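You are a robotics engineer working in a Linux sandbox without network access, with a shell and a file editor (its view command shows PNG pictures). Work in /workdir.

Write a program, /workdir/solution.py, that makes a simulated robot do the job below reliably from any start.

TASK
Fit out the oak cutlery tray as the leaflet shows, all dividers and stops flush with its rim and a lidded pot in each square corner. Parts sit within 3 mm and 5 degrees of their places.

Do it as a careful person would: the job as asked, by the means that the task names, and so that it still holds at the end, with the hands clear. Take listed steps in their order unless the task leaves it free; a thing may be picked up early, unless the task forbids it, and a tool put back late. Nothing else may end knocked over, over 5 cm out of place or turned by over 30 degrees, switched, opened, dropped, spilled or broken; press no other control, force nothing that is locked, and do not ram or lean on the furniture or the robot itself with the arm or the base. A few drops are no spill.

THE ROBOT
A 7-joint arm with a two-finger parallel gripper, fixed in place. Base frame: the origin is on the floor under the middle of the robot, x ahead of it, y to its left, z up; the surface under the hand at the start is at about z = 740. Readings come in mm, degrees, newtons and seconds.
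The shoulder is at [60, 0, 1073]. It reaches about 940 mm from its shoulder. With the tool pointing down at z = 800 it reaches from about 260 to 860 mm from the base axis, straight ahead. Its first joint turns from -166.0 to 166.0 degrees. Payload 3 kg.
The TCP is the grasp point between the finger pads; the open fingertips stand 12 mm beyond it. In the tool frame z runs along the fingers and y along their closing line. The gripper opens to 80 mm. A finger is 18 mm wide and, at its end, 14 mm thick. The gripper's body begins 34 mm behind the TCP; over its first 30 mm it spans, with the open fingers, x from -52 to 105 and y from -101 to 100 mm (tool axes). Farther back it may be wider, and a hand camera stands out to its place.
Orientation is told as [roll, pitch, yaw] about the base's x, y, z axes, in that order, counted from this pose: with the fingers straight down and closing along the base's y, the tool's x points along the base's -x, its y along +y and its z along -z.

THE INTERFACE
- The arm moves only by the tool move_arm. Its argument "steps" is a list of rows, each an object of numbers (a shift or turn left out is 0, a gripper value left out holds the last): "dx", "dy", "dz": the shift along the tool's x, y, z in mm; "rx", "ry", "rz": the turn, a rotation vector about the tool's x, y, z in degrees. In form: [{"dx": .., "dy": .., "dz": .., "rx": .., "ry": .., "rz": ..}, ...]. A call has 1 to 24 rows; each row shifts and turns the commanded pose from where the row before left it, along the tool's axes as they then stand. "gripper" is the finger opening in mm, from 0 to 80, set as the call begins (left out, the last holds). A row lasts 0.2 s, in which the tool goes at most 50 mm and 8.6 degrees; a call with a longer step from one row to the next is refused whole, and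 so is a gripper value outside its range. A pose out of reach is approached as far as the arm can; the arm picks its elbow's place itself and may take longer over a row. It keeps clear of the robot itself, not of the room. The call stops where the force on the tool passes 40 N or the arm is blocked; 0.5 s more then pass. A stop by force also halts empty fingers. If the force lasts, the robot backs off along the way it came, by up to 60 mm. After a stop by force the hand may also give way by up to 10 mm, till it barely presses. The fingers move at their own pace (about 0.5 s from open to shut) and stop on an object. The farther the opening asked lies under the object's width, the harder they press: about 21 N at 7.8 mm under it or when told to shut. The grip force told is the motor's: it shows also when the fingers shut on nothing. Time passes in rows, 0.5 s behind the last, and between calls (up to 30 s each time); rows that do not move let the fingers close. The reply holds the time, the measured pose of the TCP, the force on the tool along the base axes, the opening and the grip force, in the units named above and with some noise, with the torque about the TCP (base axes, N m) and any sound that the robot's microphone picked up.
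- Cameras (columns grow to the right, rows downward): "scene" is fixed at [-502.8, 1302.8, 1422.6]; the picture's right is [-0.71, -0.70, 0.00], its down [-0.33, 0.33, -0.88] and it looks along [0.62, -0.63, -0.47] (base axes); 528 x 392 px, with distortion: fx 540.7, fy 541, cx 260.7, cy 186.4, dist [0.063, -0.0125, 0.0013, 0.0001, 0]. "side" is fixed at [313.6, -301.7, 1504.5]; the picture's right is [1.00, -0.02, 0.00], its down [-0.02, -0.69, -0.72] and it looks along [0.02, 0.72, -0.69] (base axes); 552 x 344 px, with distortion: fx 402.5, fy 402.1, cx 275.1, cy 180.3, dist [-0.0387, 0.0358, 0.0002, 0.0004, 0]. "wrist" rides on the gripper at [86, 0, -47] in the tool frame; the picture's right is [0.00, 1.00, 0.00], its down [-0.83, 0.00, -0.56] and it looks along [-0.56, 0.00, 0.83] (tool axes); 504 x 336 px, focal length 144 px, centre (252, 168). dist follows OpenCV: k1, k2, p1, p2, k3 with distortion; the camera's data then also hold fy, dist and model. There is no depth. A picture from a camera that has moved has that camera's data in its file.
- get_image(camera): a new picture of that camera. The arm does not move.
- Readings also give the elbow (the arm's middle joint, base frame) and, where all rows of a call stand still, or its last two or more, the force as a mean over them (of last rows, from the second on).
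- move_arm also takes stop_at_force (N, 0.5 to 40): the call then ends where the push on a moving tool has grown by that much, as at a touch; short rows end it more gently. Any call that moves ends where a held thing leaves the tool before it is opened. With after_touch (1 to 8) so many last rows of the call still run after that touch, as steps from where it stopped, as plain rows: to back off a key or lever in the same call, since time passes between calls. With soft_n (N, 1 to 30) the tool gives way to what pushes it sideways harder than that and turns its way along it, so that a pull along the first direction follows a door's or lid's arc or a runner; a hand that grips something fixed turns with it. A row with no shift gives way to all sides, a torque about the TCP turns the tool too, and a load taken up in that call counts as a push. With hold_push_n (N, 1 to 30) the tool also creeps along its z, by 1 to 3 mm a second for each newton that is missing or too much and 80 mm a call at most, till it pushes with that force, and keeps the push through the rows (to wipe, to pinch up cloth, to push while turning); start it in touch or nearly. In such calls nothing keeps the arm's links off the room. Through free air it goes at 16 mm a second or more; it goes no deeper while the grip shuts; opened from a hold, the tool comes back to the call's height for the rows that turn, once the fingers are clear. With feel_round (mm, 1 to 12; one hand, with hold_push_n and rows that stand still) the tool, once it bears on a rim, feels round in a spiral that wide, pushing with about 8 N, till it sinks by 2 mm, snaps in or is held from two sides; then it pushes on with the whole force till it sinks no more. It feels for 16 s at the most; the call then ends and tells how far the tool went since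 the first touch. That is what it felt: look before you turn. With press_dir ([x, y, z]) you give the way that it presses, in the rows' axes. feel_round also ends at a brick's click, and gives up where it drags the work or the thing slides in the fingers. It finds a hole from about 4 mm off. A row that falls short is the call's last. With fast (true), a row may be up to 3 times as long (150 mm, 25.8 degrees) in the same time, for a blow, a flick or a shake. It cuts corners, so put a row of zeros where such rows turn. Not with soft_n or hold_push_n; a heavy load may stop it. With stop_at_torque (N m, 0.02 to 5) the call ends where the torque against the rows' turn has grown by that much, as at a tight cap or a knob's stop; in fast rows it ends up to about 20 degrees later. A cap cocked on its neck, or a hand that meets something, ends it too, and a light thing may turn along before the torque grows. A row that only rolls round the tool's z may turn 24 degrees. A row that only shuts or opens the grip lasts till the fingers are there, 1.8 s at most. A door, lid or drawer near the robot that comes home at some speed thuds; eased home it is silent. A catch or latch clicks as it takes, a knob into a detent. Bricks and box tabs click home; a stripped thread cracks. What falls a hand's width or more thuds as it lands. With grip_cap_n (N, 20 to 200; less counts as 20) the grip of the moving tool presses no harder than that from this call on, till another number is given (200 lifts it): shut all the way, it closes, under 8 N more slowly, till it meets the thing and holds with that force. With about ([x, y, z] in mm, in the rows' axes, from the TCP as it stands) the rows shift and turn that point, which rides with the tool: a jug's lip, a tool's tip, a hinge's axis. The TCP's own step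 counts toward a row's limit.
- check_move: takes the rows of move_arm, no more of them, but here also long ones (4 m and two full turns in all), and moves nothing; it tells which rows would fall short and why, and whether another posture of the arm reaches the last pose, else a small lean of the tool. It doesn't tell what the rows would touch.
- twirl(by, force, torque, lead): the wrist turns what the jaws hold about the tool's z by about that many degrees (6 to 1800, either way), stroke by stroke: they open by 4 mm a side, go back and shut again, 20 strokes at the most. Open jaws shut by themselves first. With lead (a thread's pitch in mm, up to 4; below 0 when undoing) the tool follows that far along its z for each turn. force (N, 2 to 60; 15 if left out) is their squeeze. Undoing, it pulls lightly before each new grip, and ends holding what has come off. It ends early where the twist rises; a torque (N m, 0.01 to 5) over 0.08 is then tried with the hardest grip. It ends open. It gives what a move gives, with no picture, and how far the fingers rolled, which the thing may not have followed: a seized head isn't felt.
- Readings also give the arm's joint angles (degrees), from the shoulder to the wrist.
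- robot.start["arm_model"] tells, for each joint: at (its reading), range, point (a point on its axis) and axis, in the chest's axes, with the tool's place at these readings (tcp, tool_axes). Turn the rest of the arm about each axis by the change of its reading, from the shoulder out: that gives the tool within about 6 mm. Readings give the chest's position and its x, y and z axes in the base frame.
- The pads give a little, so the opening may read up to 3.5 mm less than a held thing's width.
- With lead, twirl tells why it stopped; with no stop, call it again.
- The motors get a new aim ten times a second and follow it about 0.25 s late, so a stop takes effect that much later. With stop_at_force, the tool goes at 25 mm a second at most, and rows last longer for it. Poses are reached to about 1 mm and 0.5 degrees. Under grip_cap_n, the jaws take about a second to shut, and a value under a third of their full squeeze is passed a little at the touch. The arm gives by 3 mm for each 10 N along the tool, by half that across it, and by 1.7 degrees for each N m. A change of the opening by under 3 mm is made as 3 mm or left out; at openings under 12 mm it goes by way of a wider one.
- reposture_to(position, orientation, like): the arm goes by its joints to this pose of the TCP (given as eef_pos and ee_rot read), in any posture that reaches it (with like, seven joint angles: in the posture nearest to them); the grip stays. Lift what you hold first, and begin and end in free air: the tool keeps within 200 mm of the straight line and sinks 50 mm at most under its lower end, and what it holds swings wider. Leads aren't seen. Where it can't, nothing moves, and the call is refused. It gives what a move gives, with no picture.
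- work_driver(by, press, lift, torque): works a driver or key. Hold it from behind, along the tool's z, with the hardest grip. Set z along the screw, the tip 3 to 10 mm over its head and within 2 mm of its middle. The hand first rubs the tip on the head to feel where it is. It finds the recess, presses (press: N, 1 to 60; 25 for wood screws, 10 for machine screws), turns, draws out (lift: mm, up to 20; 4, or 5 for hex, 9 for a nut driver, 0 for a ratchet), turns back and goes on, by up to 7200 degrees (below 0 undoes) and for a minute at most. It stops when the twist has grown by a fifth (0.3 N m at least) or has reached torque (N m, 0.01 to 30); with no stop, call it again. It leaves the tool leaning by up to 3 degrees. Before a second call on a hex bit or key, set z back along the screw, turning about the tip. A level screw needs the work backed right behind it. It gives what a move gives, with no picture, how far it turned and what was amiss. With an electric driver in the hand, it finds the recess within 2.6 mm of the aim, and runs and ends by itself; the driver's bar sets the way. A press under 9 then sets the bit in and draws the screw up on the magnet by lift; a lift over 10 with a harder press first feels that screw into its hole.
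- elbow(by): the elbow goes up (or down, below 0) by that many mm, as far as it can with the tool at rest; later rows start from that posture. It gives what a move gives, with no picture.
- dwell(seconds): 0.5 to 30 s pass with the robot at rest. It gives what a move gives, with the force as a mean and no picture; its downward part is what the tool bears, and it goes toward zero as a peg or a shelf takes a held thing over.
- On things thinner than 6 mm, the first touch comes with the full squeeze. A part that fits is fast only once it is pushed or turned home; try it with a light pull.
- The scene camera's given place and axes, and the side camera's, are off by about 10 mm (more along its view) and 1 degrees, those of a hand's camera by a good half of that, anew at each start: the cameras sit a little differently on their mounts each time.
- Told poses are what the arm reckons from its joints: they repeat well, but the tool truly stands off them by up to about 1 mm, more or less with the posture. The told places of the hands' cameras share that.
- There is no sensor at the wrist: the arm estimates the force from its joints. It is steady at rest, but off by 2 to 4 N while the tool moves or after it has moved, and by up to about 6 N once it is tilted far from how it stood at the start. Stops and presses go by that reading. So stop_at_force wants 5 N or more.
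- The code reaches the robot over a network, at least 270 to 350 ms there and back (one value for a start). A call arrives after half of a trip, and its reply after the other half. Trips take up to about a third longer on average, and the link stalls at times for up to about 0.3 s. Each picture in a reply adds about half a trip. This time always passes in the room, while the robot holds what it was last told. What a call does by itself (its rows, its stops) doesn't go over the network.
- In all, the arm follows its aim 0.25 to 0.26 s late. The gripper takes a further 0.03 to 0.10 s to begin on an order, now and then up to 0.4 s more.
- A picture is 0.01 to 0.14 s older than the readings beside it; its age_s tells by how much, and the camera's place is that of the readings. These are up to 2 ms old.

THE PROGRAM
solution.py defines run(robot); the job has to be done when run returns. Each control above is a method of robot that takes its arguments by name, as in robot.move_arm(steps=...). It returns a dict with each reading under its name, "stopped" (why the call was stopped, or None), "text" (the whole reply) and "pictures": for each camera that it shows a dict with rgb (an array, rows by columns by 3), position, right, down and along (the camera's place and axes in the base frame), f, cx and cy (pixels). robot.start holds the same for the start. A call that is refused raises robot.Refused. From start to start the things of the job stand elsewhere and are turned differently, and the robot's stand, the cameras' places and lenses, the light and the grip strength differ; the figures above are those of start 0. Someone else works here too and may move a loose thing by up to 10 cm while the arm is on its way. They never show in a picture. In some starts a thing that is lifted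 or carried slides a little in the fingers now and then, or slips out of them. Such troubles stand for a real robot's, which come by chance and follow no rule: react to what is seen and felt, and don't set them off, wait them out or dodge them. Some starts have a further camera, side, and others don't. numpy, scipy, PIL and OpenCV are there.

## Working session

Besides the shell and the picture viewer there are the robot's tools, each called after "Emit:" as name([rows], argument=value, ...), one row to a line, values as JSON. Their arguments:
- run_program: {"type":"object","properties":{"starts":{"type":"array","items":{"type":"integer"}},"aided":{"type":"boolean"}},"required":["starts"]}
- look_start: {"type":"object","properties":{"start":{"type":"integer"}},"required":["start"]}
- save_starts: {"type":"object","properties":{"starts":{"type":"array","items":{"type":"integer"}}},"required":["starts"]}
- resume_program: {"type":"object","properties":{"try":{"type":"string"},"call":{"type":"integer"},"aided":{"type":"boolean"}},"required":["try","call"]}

Start 0 reads:
time: 0.0
eef_pos: [57.2, 472.9, 1003.1]
ee_rot: [0.0, 0.0, 0.0]
ft_force: [0.0, 0.0, 0.0]
ft_torque: [0.0, 0.0, 0.0]
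gripper_width: 79.9
gripper_force: 0.1
joint angles: [68.1, -8.3, 22.1, 138.2, 4.1, 49.5, 87.3]
elbow: [43.0, 40.1, 1397.0]
chest position: [0.1, -0.0, 1072.9]
chest axes: [[1.0, 0.0, 0.0], [0.0, 1.0, 0.0], [0.0, 0.0, 1.0]]
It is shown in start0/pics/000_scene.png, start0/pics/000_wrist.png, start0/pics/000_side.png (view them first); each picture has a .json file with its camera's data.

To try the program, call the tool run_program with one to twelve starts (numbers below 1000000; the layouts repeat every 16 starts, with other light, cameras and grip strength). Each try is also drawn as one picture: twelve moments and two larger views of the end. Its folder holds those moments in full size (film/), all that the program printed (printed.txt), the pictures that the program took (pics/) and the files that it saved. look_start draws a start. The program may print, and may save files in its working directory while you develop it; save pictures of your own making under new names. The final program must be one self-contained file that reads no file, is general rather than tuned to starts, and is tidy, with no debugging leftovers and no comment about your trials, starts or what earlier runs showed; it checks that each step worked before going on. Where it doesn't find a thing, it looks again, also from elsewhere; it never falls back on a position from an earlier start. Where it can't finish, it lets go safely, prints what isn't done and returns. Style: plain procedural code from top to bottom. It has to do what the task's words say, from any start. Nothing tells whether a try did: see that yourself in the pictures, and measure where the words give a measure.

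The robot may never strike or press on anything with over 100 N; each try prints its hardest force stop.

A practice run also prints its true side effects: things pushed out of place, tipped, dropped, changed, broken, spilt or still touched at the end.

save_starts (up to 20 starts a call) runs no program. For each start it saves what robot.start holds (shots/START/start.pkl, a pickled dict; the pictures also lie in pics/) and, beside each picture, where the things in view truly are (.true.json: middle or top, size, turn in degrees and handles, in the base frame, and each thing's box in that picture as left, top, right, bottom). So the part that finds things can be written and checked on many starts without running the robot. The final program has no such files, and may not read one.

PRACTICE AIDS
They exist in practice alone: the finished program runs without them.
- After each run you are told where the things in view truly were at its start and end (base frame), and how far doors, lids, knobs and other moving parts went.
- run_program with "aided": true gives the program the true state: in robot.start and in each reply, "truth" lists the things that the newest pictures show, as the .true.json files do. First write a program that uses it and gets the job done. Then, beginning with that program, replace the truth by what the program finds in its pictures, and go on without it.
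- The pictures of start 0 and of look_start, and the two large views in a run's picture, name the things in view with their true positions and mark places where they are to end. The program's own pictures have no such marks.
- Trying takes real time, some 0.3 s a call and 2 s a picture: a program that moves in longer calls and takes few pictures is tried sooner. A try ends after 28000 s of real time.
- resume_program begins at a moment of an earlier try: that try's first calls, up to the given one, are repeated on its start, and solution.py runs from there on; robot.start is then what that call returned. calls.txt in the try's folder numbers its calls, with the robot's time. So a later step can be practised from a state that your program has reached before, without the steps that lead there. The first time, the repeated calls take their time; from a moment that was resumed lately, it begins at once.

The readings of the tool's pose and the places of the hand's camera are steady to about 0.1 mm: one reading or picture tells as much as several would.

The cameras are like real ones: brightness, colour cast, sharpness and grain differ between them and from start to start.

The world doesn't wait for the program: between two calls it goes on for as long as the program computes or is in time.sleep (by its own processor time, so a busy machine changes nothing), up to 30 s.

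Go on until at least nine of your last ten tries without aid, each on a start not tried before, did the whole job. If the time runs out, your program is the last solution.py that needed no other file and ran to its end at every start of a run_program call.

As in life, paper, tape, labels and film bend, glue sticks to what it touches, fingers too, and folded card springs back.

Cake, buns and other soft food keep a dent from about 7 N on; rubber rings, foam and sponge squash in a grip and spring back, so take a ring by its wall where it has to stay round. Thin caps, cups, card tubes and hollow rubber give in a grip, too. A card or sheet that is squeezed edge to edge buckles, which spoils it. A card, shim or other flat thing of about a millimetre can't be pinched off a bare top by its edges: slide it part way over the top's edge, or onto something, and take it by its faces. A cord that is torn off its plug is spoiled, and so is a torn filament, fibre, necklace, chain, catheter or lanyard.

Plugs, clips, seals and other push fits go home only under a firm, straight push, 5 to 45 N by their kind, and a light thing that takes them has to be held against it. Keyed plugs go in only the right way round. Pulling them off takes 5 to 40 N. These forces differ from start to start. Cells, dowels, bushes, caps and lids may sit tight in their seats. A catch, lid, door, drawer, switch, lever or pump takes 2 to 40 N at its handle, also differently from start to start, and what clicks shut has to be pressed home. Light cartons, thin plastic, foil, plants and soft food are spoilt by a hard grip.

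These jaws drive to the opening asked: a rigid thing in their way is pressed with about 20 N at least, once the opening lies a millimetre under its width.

```bash
cd /workdir; ls -laR . | head -50; cat start0/pics/*.json; nproc; python3 -c "import numpy, scipy, cv2, PIL; print(numpy.__version__, scipy.__version__, cv2.__version__, PIL.__version__)"
```

```text
.:
total 16
drwxr-xr-x  4 agent agent 4096 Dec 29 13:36 .
drwxr-xr-x 22 root  root  4096 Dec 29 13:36 ..
drwxr-xr-x  2 agent agent 4096 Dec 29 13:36 pics
drwxr-xr-x  3 agent agent 4096 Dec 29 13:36 start0

./pics:
total 8
drwxr-xr-x 2 agent agent 4096 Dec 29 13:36 .
drwxr-xr-x 4 agent agent 4096 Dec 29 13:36 ..

./start0:
total 12
drwxr-xr-x 3 agent agent 4096 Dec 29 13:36 .
drwxr-xr-x 4 agent agent 4096 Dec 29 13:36 ..
drwxr-xr-x 2 agent agent 4096 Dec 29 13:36 pics

./start0/pics:
total 824
drwxr-xr-x 2 agent agent   4096 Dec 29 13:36 .
drwxr-xr-x 3 agent agent   4096 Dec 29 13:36 ..
-rw-r--r-- 1 agent agent    274 Jan  1  1970 000_scene.json
-rw-r--r-- 1 agent agent 297118 Jan  1  1970 000_scene.png
-rw-r--r-- 1 agent agent    274 Jan  1  1970 000_side.json
-rw-r--r-- 1 agent agent 283516 Jan  1  1970 000_side.png
-rw-r--r-- 1 agent agent    194 Jan  1  1970 000_wrist.json
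-rw-r--r-- 1 agent agent 235878 Jan  1  1970 000_wrist.png
{"position": [-502.8, 1302.8, 1422.6], "right": [-0.7132, -0.701, 0.0], "down": [-0.3292, 0.3349, -0.8829], "along": [0.6189, -0.6297, -0.4696], "f": 540.7, "cx": 260.7, "cy": 186.4, "fy": 541.0, "dist": [0.063, -0.0125, 0.0013, 0.0001, 0], "model": "radial", "age_s": 0.07}{"position": [313.6, -301.7, 1504.5], "right": [0.9998, -0.022, 0.0], "down": [-0.0152, -0.6898, -0.7239], "along": [0.0159, 0.7237, -0.6899], "f": 402.5, "cx": 275.1, "cy": 180.3, "fy": 402.1, "dist": [-0.0387, 0.0358, 0.0002, 0.0004, 0], "model": "radial", "age_s": 0.075}{"position": [-28.5, 472.8, 1050.3], "right": [0.0003, 1.0, -0.0009], "down": [0.8283, 0.0003, 0.5604], "along": [0.5604, -0.0008, -0.8283], "f": 143.6, "cx": 252.0, "cy": 168.0, "age_s": 0.073}2
2.3.5 1.16.1 4.12.0 12.3.0
```

View /workdir/start0/pics/000_scene.png

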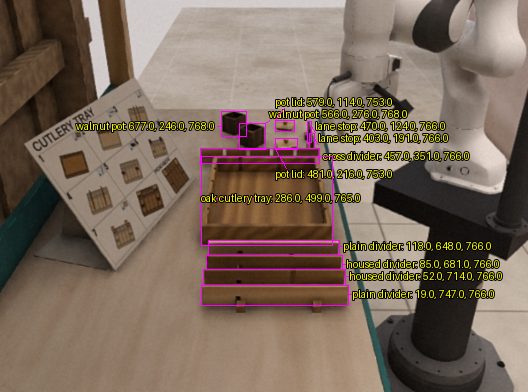

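View /workdir/start0/pics/000_wrist.png

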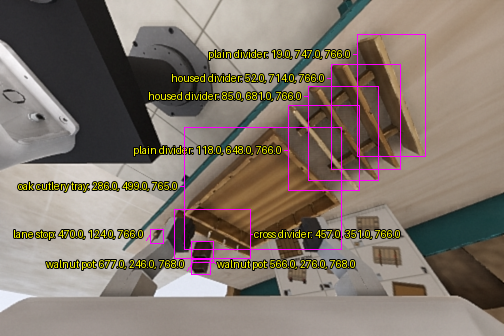

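View /workdir/start0/pics/000_side.png

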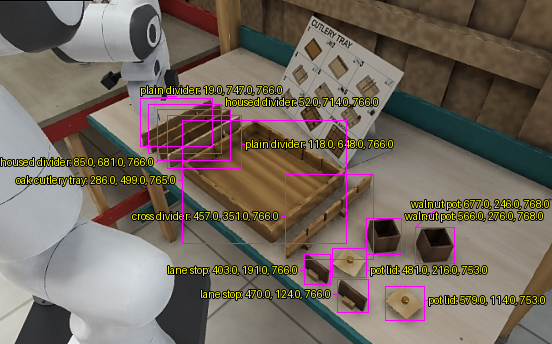

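Emit:
save_starts(starts=[0,1,2,3,4,5,6,7,8,9,10,11,12,13,14,15])

```text
shots/0: start.pkl, pics/000_scene.true.json, pics/000_wrist.true.json, pics/000_side.true.json
shots/1: start.pkl, pics/000_scene.true.json, pics/000_wrist.true.json, pics/000_side.true.json
shots/2: start.pkl, pics/000_scene.true.json, pics/000_wrist.true.json, pics/000_side.true.json
shots/3: start.pkl, pics/000_scene.true.json, pics/000_wrist.true.json, pics/000_side.true.json
shots/4: start.pkl, pics/000_scene.true.json, pics/000_wrist.true.json, pics/000_side.true.json
shots/5: start.pkl, pics/000_scene.true.json, pics/000_wrist.true.json, pics/000_side.true.json
shots/6: start.pkl, pics/000_scene.true.json, pics/000_wrist.true.json, pics/000_side.true.json
shots/7: start.pkl, pics/000_scene.true.json, pics/000_wrist.true.json, pics/000_side.true.json
shots/8: start.pkl, pics/000_scene.true.json, pics/000_wrist.true.json, pics/000_side.true.json
shots/9: start.pkl, pics/000_scene.true.json, pics/000_wrist.true.json, pics/000_side.true.json
shots/10: start.pkl, pics/000_scene.true.json, pics/000_wrist.true.json, pics/000_side.true.json
shots/11: start.pkl, pics/000_scene.true.json, pics/000_wrist.true.json, pics/000_side.true.json
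shots/12: start.pkl, pics/000_scene.true.json, pics/000_wrist.true.json, pics/000_side.true.json
shots/13: start.pkl, pics/000_scene.true.json, pics/000_wrist.true.json, pics/000_side.true.json
shots/14: start.pkl, pics/000_scene.true.json, pics/000_wrist.true.json, pics/000_side.true.json
shots/15: start.pkl, pics/000_scene.true.json, pics/000_wrist.true.json, pics/000_side.true.json
```

Emit:
look_start(start=1)

```text
time: 0.0
eef_pos: [262.8, -311.5, 989.3]
ee_rot: [0.0, 0.0, 0.0]
ft_force: [0.0, 0.0, 0.0]
ft_torque: [0.0, 0.0, 0.0]
gripper_width: 80.1
gripper_force: 0.0
joint angles: [-56.7, -24.4, -0.2, 156.9, -0.1, 47.5, -56.8]
elbow: [29.0, 45.9, 1395.1]
chest position: [0.0, -0.1, 1073.1]
chest axes: [[1.0, 0.0, 0.0], [0.0, 1.0, 0.0], [0.0, 0.0, 1.0]]
pictures: runs/002_start1/pics/000_scene.png, runs/002_start1/pics/000_wrist.png, runs/002_start1/pics/000_side.png
```

```bash
cd /workdir; ls -R shots/0 runs; cat shots/0/pics/000_side.true.json; echo; cat shots/0/pics/000_scene.true.json; python3 -c "
import pickle
d=pickle.load(open('shots/0/start.pkl','rb'))
for k,v in d.items():
    if k=='pictures':
        for c,p in v.items(): print(c,{a:(b if a!='rgb' else b.shape) for a,b in p.items()})
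    else: print(k,repr(v))
"
```

```text
runs:
002_start1

runs/002_start1:
pics

runs/002_start1/pics:
000_scene.json
000_scene.png
000_side.json
000_side.png
000_wrist.json
000_wrist.png

shots/0:
pics
start.pkl

shots/0/pics:
000_scene.json
000_scene.png
000_scene.true.json
000_side.json
000_side.png
000_side.true.json
000_wrist.json
000_wrist.png
000_wrist.true.json
{"time_s": 0.0, "things": [{"name": "cross divider", "centre": [457.0, 351.0, 766.0], "size": [329.0, 8.0, 44.0], "yaw": 45.0, "tilt": 0, "foot_top_z": [744.0, 788.0], "box": [285, 174, 373, 259]}, {"name": "housed divider", "centre": [52.0, 714.0, 766.0], "size": [8.0, 269.0, 44.0], "yaw": -45.0, "tilt": 0, "foot_top_z": [744.0, 788.0], "box": [148, 104, 221, 153]}, {"name": "plain divider", "centre": [118.0, 648.0, 766.0], "size": [8.0, 269.0, 44.0], "yaw": -45.0, "tilt": 0, "foot_top_z": [744.0, 788.0], "box": [167, 115, 241, 168]}, {"name": "plain divider", "centre": [19.0, 747.0, 766.0], "size": [8.0, 269.0, 44.0], "yaw": -45.0, "tilt": 0, "foot_top_z": [744.0, 788.0], "box": [140, 98, 212, 146]}, {"name": "housed divider", "centre": [85.0, 681.0, 766.0], "size": [8.0, 269.0, 44.0], "yaw": -45.0, "tilt": 0, "foot_top_z": [744.0, 788.0], "box": [157, 109, 230, 160]}, {"name": "lane stop", "centre": [403.0, 191.0, 766.0], "size": [65.0, 8.0, 44.0], "yaw": -45.0, "tilt": 0, "foot_top_z": [744.0, 788.0], "box": [304, 254, 330, 284]}, {"name": "walnut pot", "centre": [566.0, 276.0, 768.0], "size": [56.0, 56.0, 56.0], "yaw": 7.0, "tilt": 0, "foot_top_z": [740.0, 796.0], "box": [366, 218, 401, 254]}, {"name": "pot lid", "centre": [481.0, 216.0, 753.0], "size": [56.0, 56.0, 26.0], "yaw": -37.0, "tilt": 0, "foot_top_z": [740.0, 766.0], "box": [332, 248, 366, 277]}, {"name": "lane stop", "centre": [470.0, 124.0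, 766.0], "size": [65.0, 8.0, 44.0], "yaw": -45.0, "tilt": 0, "foot_top_z": [744.0, 788.0], "box": [337, 279, 368, 312]}, {"name": "walnut pot", "centre": [677.0, 246.0, 768.0], "size": [56.0, 56.0, 56.0], "yaw": 94.0, "tilt": 0, "foot_top_z": [740.0, 796.0], "box": [415, 227, 454, 263]}, {"name": "pot lid", "centre": [579.0, 114.0, 753.0], "size": [56.0, 56.0, 26.0], "yaw": 126.0, "tilt": 0, "foot_top_z": [740.0, 766.0], "box": [385, 286, 424, 320]}, {"name": "oak cutlery tray", "centre": [286.0, 499.0, 765.0], "size": [342.0, 282.0, 50.0], "yaw": -45.0, "tilt": 0, "foot_top_z": [740.0, 790.0], "box": [182, 120, 346, 243]}]}
{"time_s": 0.0, "things": [{"name": "cross divider", "centre": [457.0, 351.0, 766.0], "size": [329.0, 8.0, 44.0], "yaw": 45.0, "tilt": 0, "foot_top_z": [744.0, 788.0], "box": [200, 148, 319, 163]}, {"name": "housed divider", "centre": [52.0, 714.0, 766.0], "size": [8.0, 269.0, 44.0], "yaw": -45.0, "tilt": 0, "foot_top_z": [744.0, 788.0], "box": [203, 269, 345, 285]}, {"name": "plain divider", "centre": [118.0, 648.0, 766.0], "size": [8.0, 269.0, 44.0], "yaw": -45.0, "tilt": 0, "foot_top_z": [744.0, 788.0], "box": [208, 240, 339, 255]}, {"name": "plain divider", "centre": [19.0, 747.0, 766.0], "size": [8.0, 269.0, 44.0], "yaw": -45.0, "tilt": 0, "foot_top_z": [744.0, 788.0], "box": [201, 285, 348, 305]}, {"name": "housed divider", "centre": [85.0, 681.0, 766.0], "size": [8.0, 269.0, 44.0], "yaw": -45.0, "tilt": 0, "foot_top_z": [744.0, 788.0], "box": [206, 255, 342, 269]}, {"name": "lane stop", "centre": [403.0, 191.0, 766.0], "size": [65.0, 8.0, 44.0], "yaw": -45.0, "tilt": 0, "foot_top_z": [744.0, 788.0], "box": [309, 133, 314, 148]}, {"name": "walnut pot", "centre": [566.0, 276.0, 768.0], "size": [56.0, 56.0, 56.0], "yaw": 7.0, "tilt": 0, "foot_top_z":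 [740.0, 796.0], "box": [239, 123, 265, 149]}, {"name": "pot lid", "centre": [481.0, 216.0, 753.0], "size": [56.0, 56.0, 26.0], "yaw": -37.0, "tilt": 0, "foot_top_z": [740.0, 766.0], "box": [275, 138, 297, 149]}, {"name": "lane stop", "centre": [470.0, 124.0, 766.0], "size": [65.0, 8.0, 44.0], "yaw": -45.0, "tilt": 0, "foot_top_z": [744.0, 788.0], "box": [307, 121, 311, 142]}, {"name": "walnut pot", "centre": [677.0, 246.0, 768.0], "size": [56.0, 56.0, 56.0], "yaw": 94.0, "tilt": 0, "foot_top_z": [740.0, 796.0], "box": [221, 111, 246, 136]}, {"name": "pot lid", "centre": [579.0, 114.0, 753.0], "size": [56.0, 56.0, 26.0], "yaw": 126.0, "tilt": 0, "foot_top_z": [740.0, 766.0], "box": [275, 120, 294, 131]}, {"name": "oak cutlery tray", "centre": [286.0, 499.0, 765.0], "size": [342.0, 282.0, 50.0], "yaw": -45.0, "tilt": 0, "foot_top_z": [740.0, 790.0], "box": [201, 156, 332, 245]}]}stopped None
text 'time: 0.0\neef_pos: [57.2, 472.9, 1003.1]\nee_rot: [0.0, 0.0, 0.0]\nft_force: [0.0, 0.0, 0.0]\nft_torque: [0.0, 0.0, 0.0]\ngripper_width: 79.9\ngripper_force: 0.1\njoint angles: [68.1, -8.3, 22.1, 138.2, 4.1, 49.5, 87.3]\nelbow: [43.0, 40.1, 1397.0]\nchest position: [0.1, -0.0, 1072.9]\nchest axes: [[1.0, 0.0, 0.0], [0.0, 1.0, 0.0], [0.0, 0.0, 1.0]]'
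time 0.0
eef_pos [57.2, 472.9, 1003.1]
ee_rot [0.0, 0.0, 0.0]
ft_force [0.0, 0.0, 0.0]
ft_torque [0.0, 0.0, 0.0]
gripper_width 79.9
gripper_force 0.1
joint angles [68.1, -8.3, 22.1, 138.2, 4.1, 49.5, 87.3]
elbow [43.0, 40.1, 1397.0]
chest position [0.1, -0.0, 1072.9]
chest axes [[1.0, 0.0, 0.0], [0.0, 1.0, 0.0], [0.0, 0.0, 1.0]]
scene {'position': array([-502.8, 1302.8, 1422.6]), 'right': array([-0.7132, -0.701 ,  0.    ]), 'down': array([-0.3292,  0.3349, -0.8829]), 'along': array([ 0.6189, -0.6297, -0.4696]), 'f': 540.7, 'cx': 260.7, 'cy': 186.4, 'fy': 541.0, 'dist': array([ 0.063 , -0.0125,  0.0013,  0.0001,  0.    ]), 'model': 'radial', 'age_s': 0.07, 'rgb': (392, 528, 3)}
wrist {'position': array([ -28.5,  472.8, 1050.3]), 'right': array([ 3.e-04,  1.e+00, -9.e-04]), 'down': array([8.283e-01, 3.000e-04, 5.604e-01]), 'along': array([ 5.604e-01, -8.000e-04, -8.283e-01]), 'f': 143.6, 'cx': 252.0, 'cy': 168.0, 'age_s': 0.073, 'rgb': (336, 504, 3)}
side {'position': array([ 313.6, -301.7, 1504.5]), 'right': array([ 0.9998, -0.022 ,  0.    ]), 'down': array([-0.0152, -0.6898, -0.7239]), 'along': array([ 0.0159,  0.7237, -0.6899]), 'f': 402.5, 'cx': 275.1, 'cy': 180.3, 'fy': 402.1, 'dist': array([-0.0387,  0.0358,  0.0002,  0.0004,  0.    ]), 'model': 'radial', 'age_s': 0.075, 'rgb': (344, 552, 3)}
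arm_model {'at': [68.05, -8.28, 22.09, 138.21, 4.09, 49.53, 87.25], 'range': [[-164.0, 164.0], [-99.0, 99.0], [-164.0, 164.0], [6.0, 174.0], [-164.0, 164.0], [-33.0, 179.0], [-209.0, 119.0]], 'point': [[60.0, 0.0, 0.0], [60.0, 0.0, 0.0], [43.0, -42.2, 312.7], [42.5, 39.6, 323.7], [53.1, 385.0, 137.2], [53.1, 385.0, 137.2], [57.2, 473.0, 30.2]], 'axis': [[0.0, 0.0, 1.0], [-0.9275, 0.3738, 0.0], [-0.0538, -0.1335, 0.9896], [-0.9985, 0.0013, -0.0541], [0.0361, 0.76, -0.6489], [-0.9989, 0.0476, 0.0001], [-0.0001, 0.0003, -1.0]], 'slides': [False, False, False, False, False, False, False], 'tcp': [57.2, 473.0, -69.8], 'tool_axes': [[-1.0, -0.0004, 0.0001], [-0.0004, 1.0, 0.0003], [-0.0001, 0.0003, -1.0]]}
```

View /workdir/runs/002_start1/pics/000_scene.png

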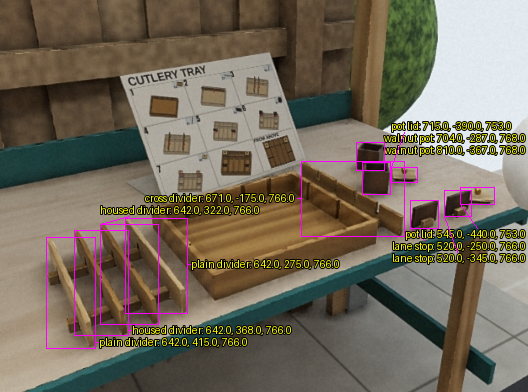

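View /workdir/runs/002_start1/pics/000_side.png

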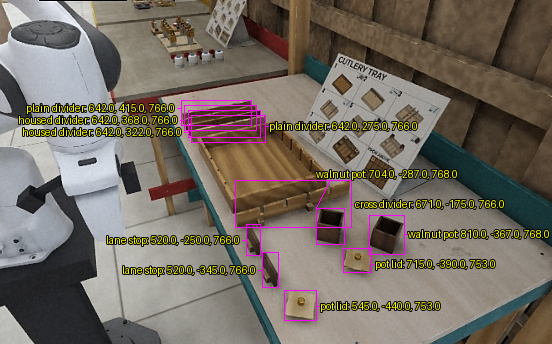

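```bash
cd /workdir; mkdir -p dev; cat > dev/tab.py <<'E'
import json,glob,pickle,numpy as np
for s in range(16):
    d=pickle.load(open(f'shots/{s}/start.pkl','rb'))
    th={}
    for f in glob.glob(f'shots/{s}/pics/*.true.json'):
        for t in json.load(open(f))['things']:
            th[(t['name'],tuple(t['centre']))]=t
    tr=[t for t in th.values() if 'tray' in t['name']][0]
    print('=====',s,d['eef_pos'],list(d['pictures']), 'tray',tr['centre'],tr['size'],tr['yaw'])
    a=np.radians(tr['yaw']);R=np.array([[np.cos(a),np.sin(a)],[-np.sin(a),np.cos(a)]])
    for k in sorted(th):
        t=th[k]
        l=R@(np.array(t['centre'][:2])-tr['centre'][:2])
        print('  ',t['name'].ljust(18),t['centre'],'loc',l.round(0),t['size'],'yaw',t['yaw'],'rel',t['yaw']-tr['yaw'],t['foot_top_z'],'r',round(np.hypot(t['centre'][0]-60,t['centre'][1])), [k for k in t if k not in('name','centre','size','yaw','tilt','foot_top_z','box')])
E
python3 dev/tab.py
python3 -c "
from PIL import Image
for c in ['scene','side','wrist']:
  for part in range(2):
    ims=[Image.open(f'shots/{s}/pics/000_{c}.png') for s in range(part*8,part*8+8)]
    w,h=ims[0].size
    M=Image.new('RGB',(w*3,h*3))
    for i,im in enumerate(ims): M.paste(im,((i%3)*w,(i//3)*h))
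    M.save(f'dev/m_{c}{part}.png')
"
```

```text
===== 0 [57.2, 472.9, 1003.1] ['scene', 'wrist', 'side'] tray [286.0, 499.0, 765.0] [342.0, 282.0, 50.0] -45.0
   cross divider      [457.0, 351.0, 766.0] loc [226.  16.] [329.0, 8.0, 44.0] yaw 45.0 rel 90.0 [744.0, 788.0] r 530 []
   housed divider     [52.0, 714.0, 766.0] loc [-317.  -13.] [8.0, 269.0, 44.0] yaw -45.0 rel 0.0 [744.0, 788.0] r 714 []
   housed divider     [85.0, 681.0, 766.0] loc [-271.  -13.] [8.0, 269.0, 44.0] yaw -45.0 rel 0.0 [744.0, 788.0] r 681 []
   lane stop          [403.0, 191.0, 766.0] loc [ 301. -135.] [65.0, 8.0, 44.0] yaw -45.0 rel 0.0 [744.0, 788.0] r 393 []
   lane stop          [470.0, 124.0, 766.0] loc [ 395. -135.] [65.0, 8.0, 44.0] yaw -45.0 rel 0.0 [744.0, 788.0] r 428 []
   oak cutlery tray   [286.0, 499.0, 765.0] loc [0. 0.] [342.0, 282.0, 50.0] yaw -45.0 rel 0.0 [740.0, 790.0] r 548 []
   plain divider      [19.0, 747.0, 766.0] loc [-364.  -13.] [8.0, 269.0, 44.0] yaw -45.0 rel 0.0 [744.0, 788.0] r 748 []
   plain divider      [118.0, 648.0, 766.0] loc [-224.  -13.] [8.0, 269.0, 44.0] yaw -45.0 rel 0.0 [744.0, 788.0] r 651 []
   pot lid            [481.0, 216.0, 753.0] loc [338. -62.] [56.0, 56.0, 26.0] yaw -37.0 rel 8.0 [740.0, 766.0] r 473 []
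   pot lid            [579.0, 114.0, 753.0] loc [479. -65.] [56.0, 56.0, 26.0] yaw 126.0 rel 171.0 [740.0, 766.0] r 531 []
   walnut pot         [566.0, 276.0, 768.0] loc [356.  40.] [56.0, 56.0, 56.0] yaw 7.0 rel 52.0 [740.0, 796.0] r 576 []
   walnut pot         [677.0, 246.0, 768.0] loc [455.  98.] [56.0, 56.0, 56.0] yaw 94.0 rel 139.0 [740.0, 796.0] r 664 []Traceback (most recent call last):
  File "/workdir/dev/tab.py", line 8, in <module>
    tr=[t for t in th.values() if 'tray' in t['name']][0]
       ~~~~~~~~~~~~~~~~~~~~~~~~~~~~~~~~~~~~~~~~~~~~~~~^^^
IndexError: list index out of range
```

```bash
cd /workdir; cat shots/1/pics/000_side.true.json; echo; cat shots/1/pics/000_scene.true.json; echo; for s in $(seq 0 15); do echo $s $(grep -l tray shots/$s/pics/*.true.json); done
```

```text
{"time_s": 0.0, "things": [{"name": "cross divider", "centre": [671.0, -175.0, 766.0], "size": [329.0, 8.0, 44.0], "yaw": 0.0, "tilt": 0, "foot_top_z": [744.0, 788.0], "box": [235, 180, 351, 227]}, {"name": "housed divider", "centre": [642.0, 368.0, 766.0], "size": [8.0, 269.0, 44.0], "yaw": -90.0, "tilt": 0, "foot_top_z": [744.0, 788.0], "box": [184, 105, 256, 130]}, {"name": "plain divider", "centre": [642.0, 275.0, 766.0], "size": [8.0, 269.0, 44.0], "yaw": -90.0, "tilt": 0, "foot_top_z": [744.0, 788.0], "box": [191, 115, 265, 142]}, {"name": "plain divider", "centre": [642.0, 415.0, 766.0], "size": [8.0, 269.0, 44.0], "yaw": -90.0, "tilt": 0, "foot_top_z": [744.0, 788.0], "box": [181, 100, 251, 125]}, {"name": "housed divider", "centre": [642.0, 322.0, 766.0], "size": [8.0, 269.0, 44.0], "yaw": -90.0, "tilt": 0, "foot_top_z": [744.0, 788.0], "box": [188, 110, 260, 137]}, {"name": "lane stop", "centre": [520.0, -250.0, 766.0], "size": [65.0, 8.0, 44.0], "yaw": -90.0, "tilt":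 0, "foot_top_z": [744.0, 788.0], "box": [246, 224, 260, 255]}, {"name": "walnut pot", "centre": [810.0, -367.0, 768.0], "size": [56.0, 56.0, 56.0], "yaw": -56.0, "tilt": 0, "foot_top_z": [740.0, 796.0], "box": [369, 215, 404, 254]}, {"name": "pot lid", "centre": [545.0, -440.0, 753.0], "size": [56.0, 56.0, 26.0], "yaw": -35.0, "tilt": 0, "foot_top_z": [740.0, 766.0], "box": [284, 290, 316, 320]}, {"name": "lane stop", "centre": [520.0, -345.0, 766.0], "size": [65.0, 8.0, 44.0], "yaw": -90.0, "tilt": 0, "foot_top_z": [744.0, 788.0], "box": [262, 252, 278, 287]}, {"name": "walnut pot", "centre": [704.0, -287.0, 768.0], "size": [56.0, 56.0, 56.0], "yaw": -40.0, "tilt": 0, "foot_top_z": [740.0, 796.0], "box": [316, 208, 344, 244]}, {"name": "pot lid", "centre": [715.0, -390.0, 753.0], "size": [56.0, 56.0, 26.0], "yaw": 140.0, "tilt": 0, "foot_top_z": [740.0, 766.0], "box": [343, 248, 371, 272]}]}
{"time_s": 0.0, "things": [{"name": "cross divider", "centre": [671.0, -175.0, 766.0], "size": [329.0, 8.0, 44.0], "yaw": 0.0, "tilt": 0, "foot_top_z": [744.0, 788.0], "box": [301, 161, 404, 236]}, {"name": "housed divider", "centre": [642.0, 368.0, 766.0], "size": [8.0, 269.0, 44.0], "yaw": -90.0, "tilt": 0, "foot_top_z": [744.0, 788.0], "box": [74, 230, 128, 335]}, {"name": "plain divider", "centre": [642.0, 275.0, 766.0], "size": [8.0, 269.0, 44.0], "yaw": -90.0, "tilt": 0, "foot_top_z": [744.0, 788.0], "box": [125, 218, 187, 313]}, {"name": "plain divider", "centre": [642.0, 415.0, 766.0], "size": [8.0, 269.0, 44.0], "yaw": -90.0, "tilt": 0, "foot_top_z": [744.0, 788.0], "box": [46, 237, 95, 348]}, {"name": "housed divider", "centre": [642.0, 322.0, 766.0], "size": [8.0, 269.0, 44.0], "yaw": -90.0, "tilt": 0, "foot_top_z": [744.0, 788.0], "box": [100, 224, 158, 324]}, {"name":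 "lane stop", "centre": [520.0, -250.0, 766.0], "size": [65.0, 8.0, 44.0], "yaw": -90.0, "tilt": 0, "foot_top_z": [744.0, 788.0], "box": [410, 200, 438, 228]}, {"name": "walnut pot", "centre": [810.0, -367.0, 768.0], "size": [56.0, 56.0, 56.0], "yaw": -56.0, "tilt": 0, "foot_top_z": [740.0, 796.0], "box": [356, 142, 384, 170]}, {"name": "pot lid", "centre": [545.0, -440.0, 753.0], "size": [56.0, 56.0, 26.0], "yaw": -35.0, "tilt": 0, "foot_top_z": [740.0, 766.0], "box": [460, 187, 494, 204]}, {"name": "lane stop", "centre": [520.0, -345.0, 766.0], "size": [65.0, 8.0, 44.0], "yaw": -90.0, "tilt": 0, "foot_top_z": [744.0, 788.0], "box": [444, 190, 471, 216]}, {"name": "walnut pot", "centre": [704.0, -287.0, 768.0], "size": [56.0, 56.0, 56.0], "yaw": -40.0, "tilt": 0, "foot_top_z": [740.0, 796.0], "box": [362, 162, 390, 194]}, {"name": "pot lid", "centre": [715.0, -390.0, 753.0], "size": [56.0, 56.0, 26.0], "yaw": 140.0, "tilt": 0, "foot_top_z": [740.0, 766.0], "box": [391, 167, 417, 182]}]}
0 shots/0/pics/000_scene.true.json shots/0/pics/000_side.true.json shots/0/pics/000_wrist.true.json
1
2 shots/2/pics/000_scene.true.json shots/2/pics/000_side.true.json shots/2/pics/000_wrist.true.json
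3 shots/3/pics/000_scene.true.json shots/3/pics/000_side.true.json shots/3/pics/000_wrist.true.json
4
5 shots/5/pics/000_scene.true.json shots/5/pics/000_side.true.json shots/5/pics/000_wrist.true.json
6
7 shots/7/pics/000_scene.true.json shots/7/pics/000_side.true.json shots/7/pics/000_wrist.true.json
8 shots/8/pics/000_scene.true.json shots/8/pics/000_side.true.json shots/8/pics/000_wrist.true.json
9
10 shots/10/pics/000_scene.true.json shots/10/pics/000_side.true.json shots/10/pics/000_wrist.true.json
11 shots/11/pics/000_scene.true.json shots/11/pics/000_side.true.json shots/11/pics/000_wrist.true.json
12 shots/12/pics/000_scene.true.json shots/12/pics/000_side.true.json shots/12/pics/000_wrist.true.json
13 shots/13/pics/000_scene.true.json shots/13/pics/000_side.true.json shots/13/pics/000_wrist.true.json
14 shots/14/pics/000_scene.true.json shots/14/pics/000_side.true.json shots/14/pics/000_wrist.true.json
15 shots/15/pics/000_scene.true.json shots/15/pics/000_side.true.json shots/15/pics/000_wrist.true.json
```

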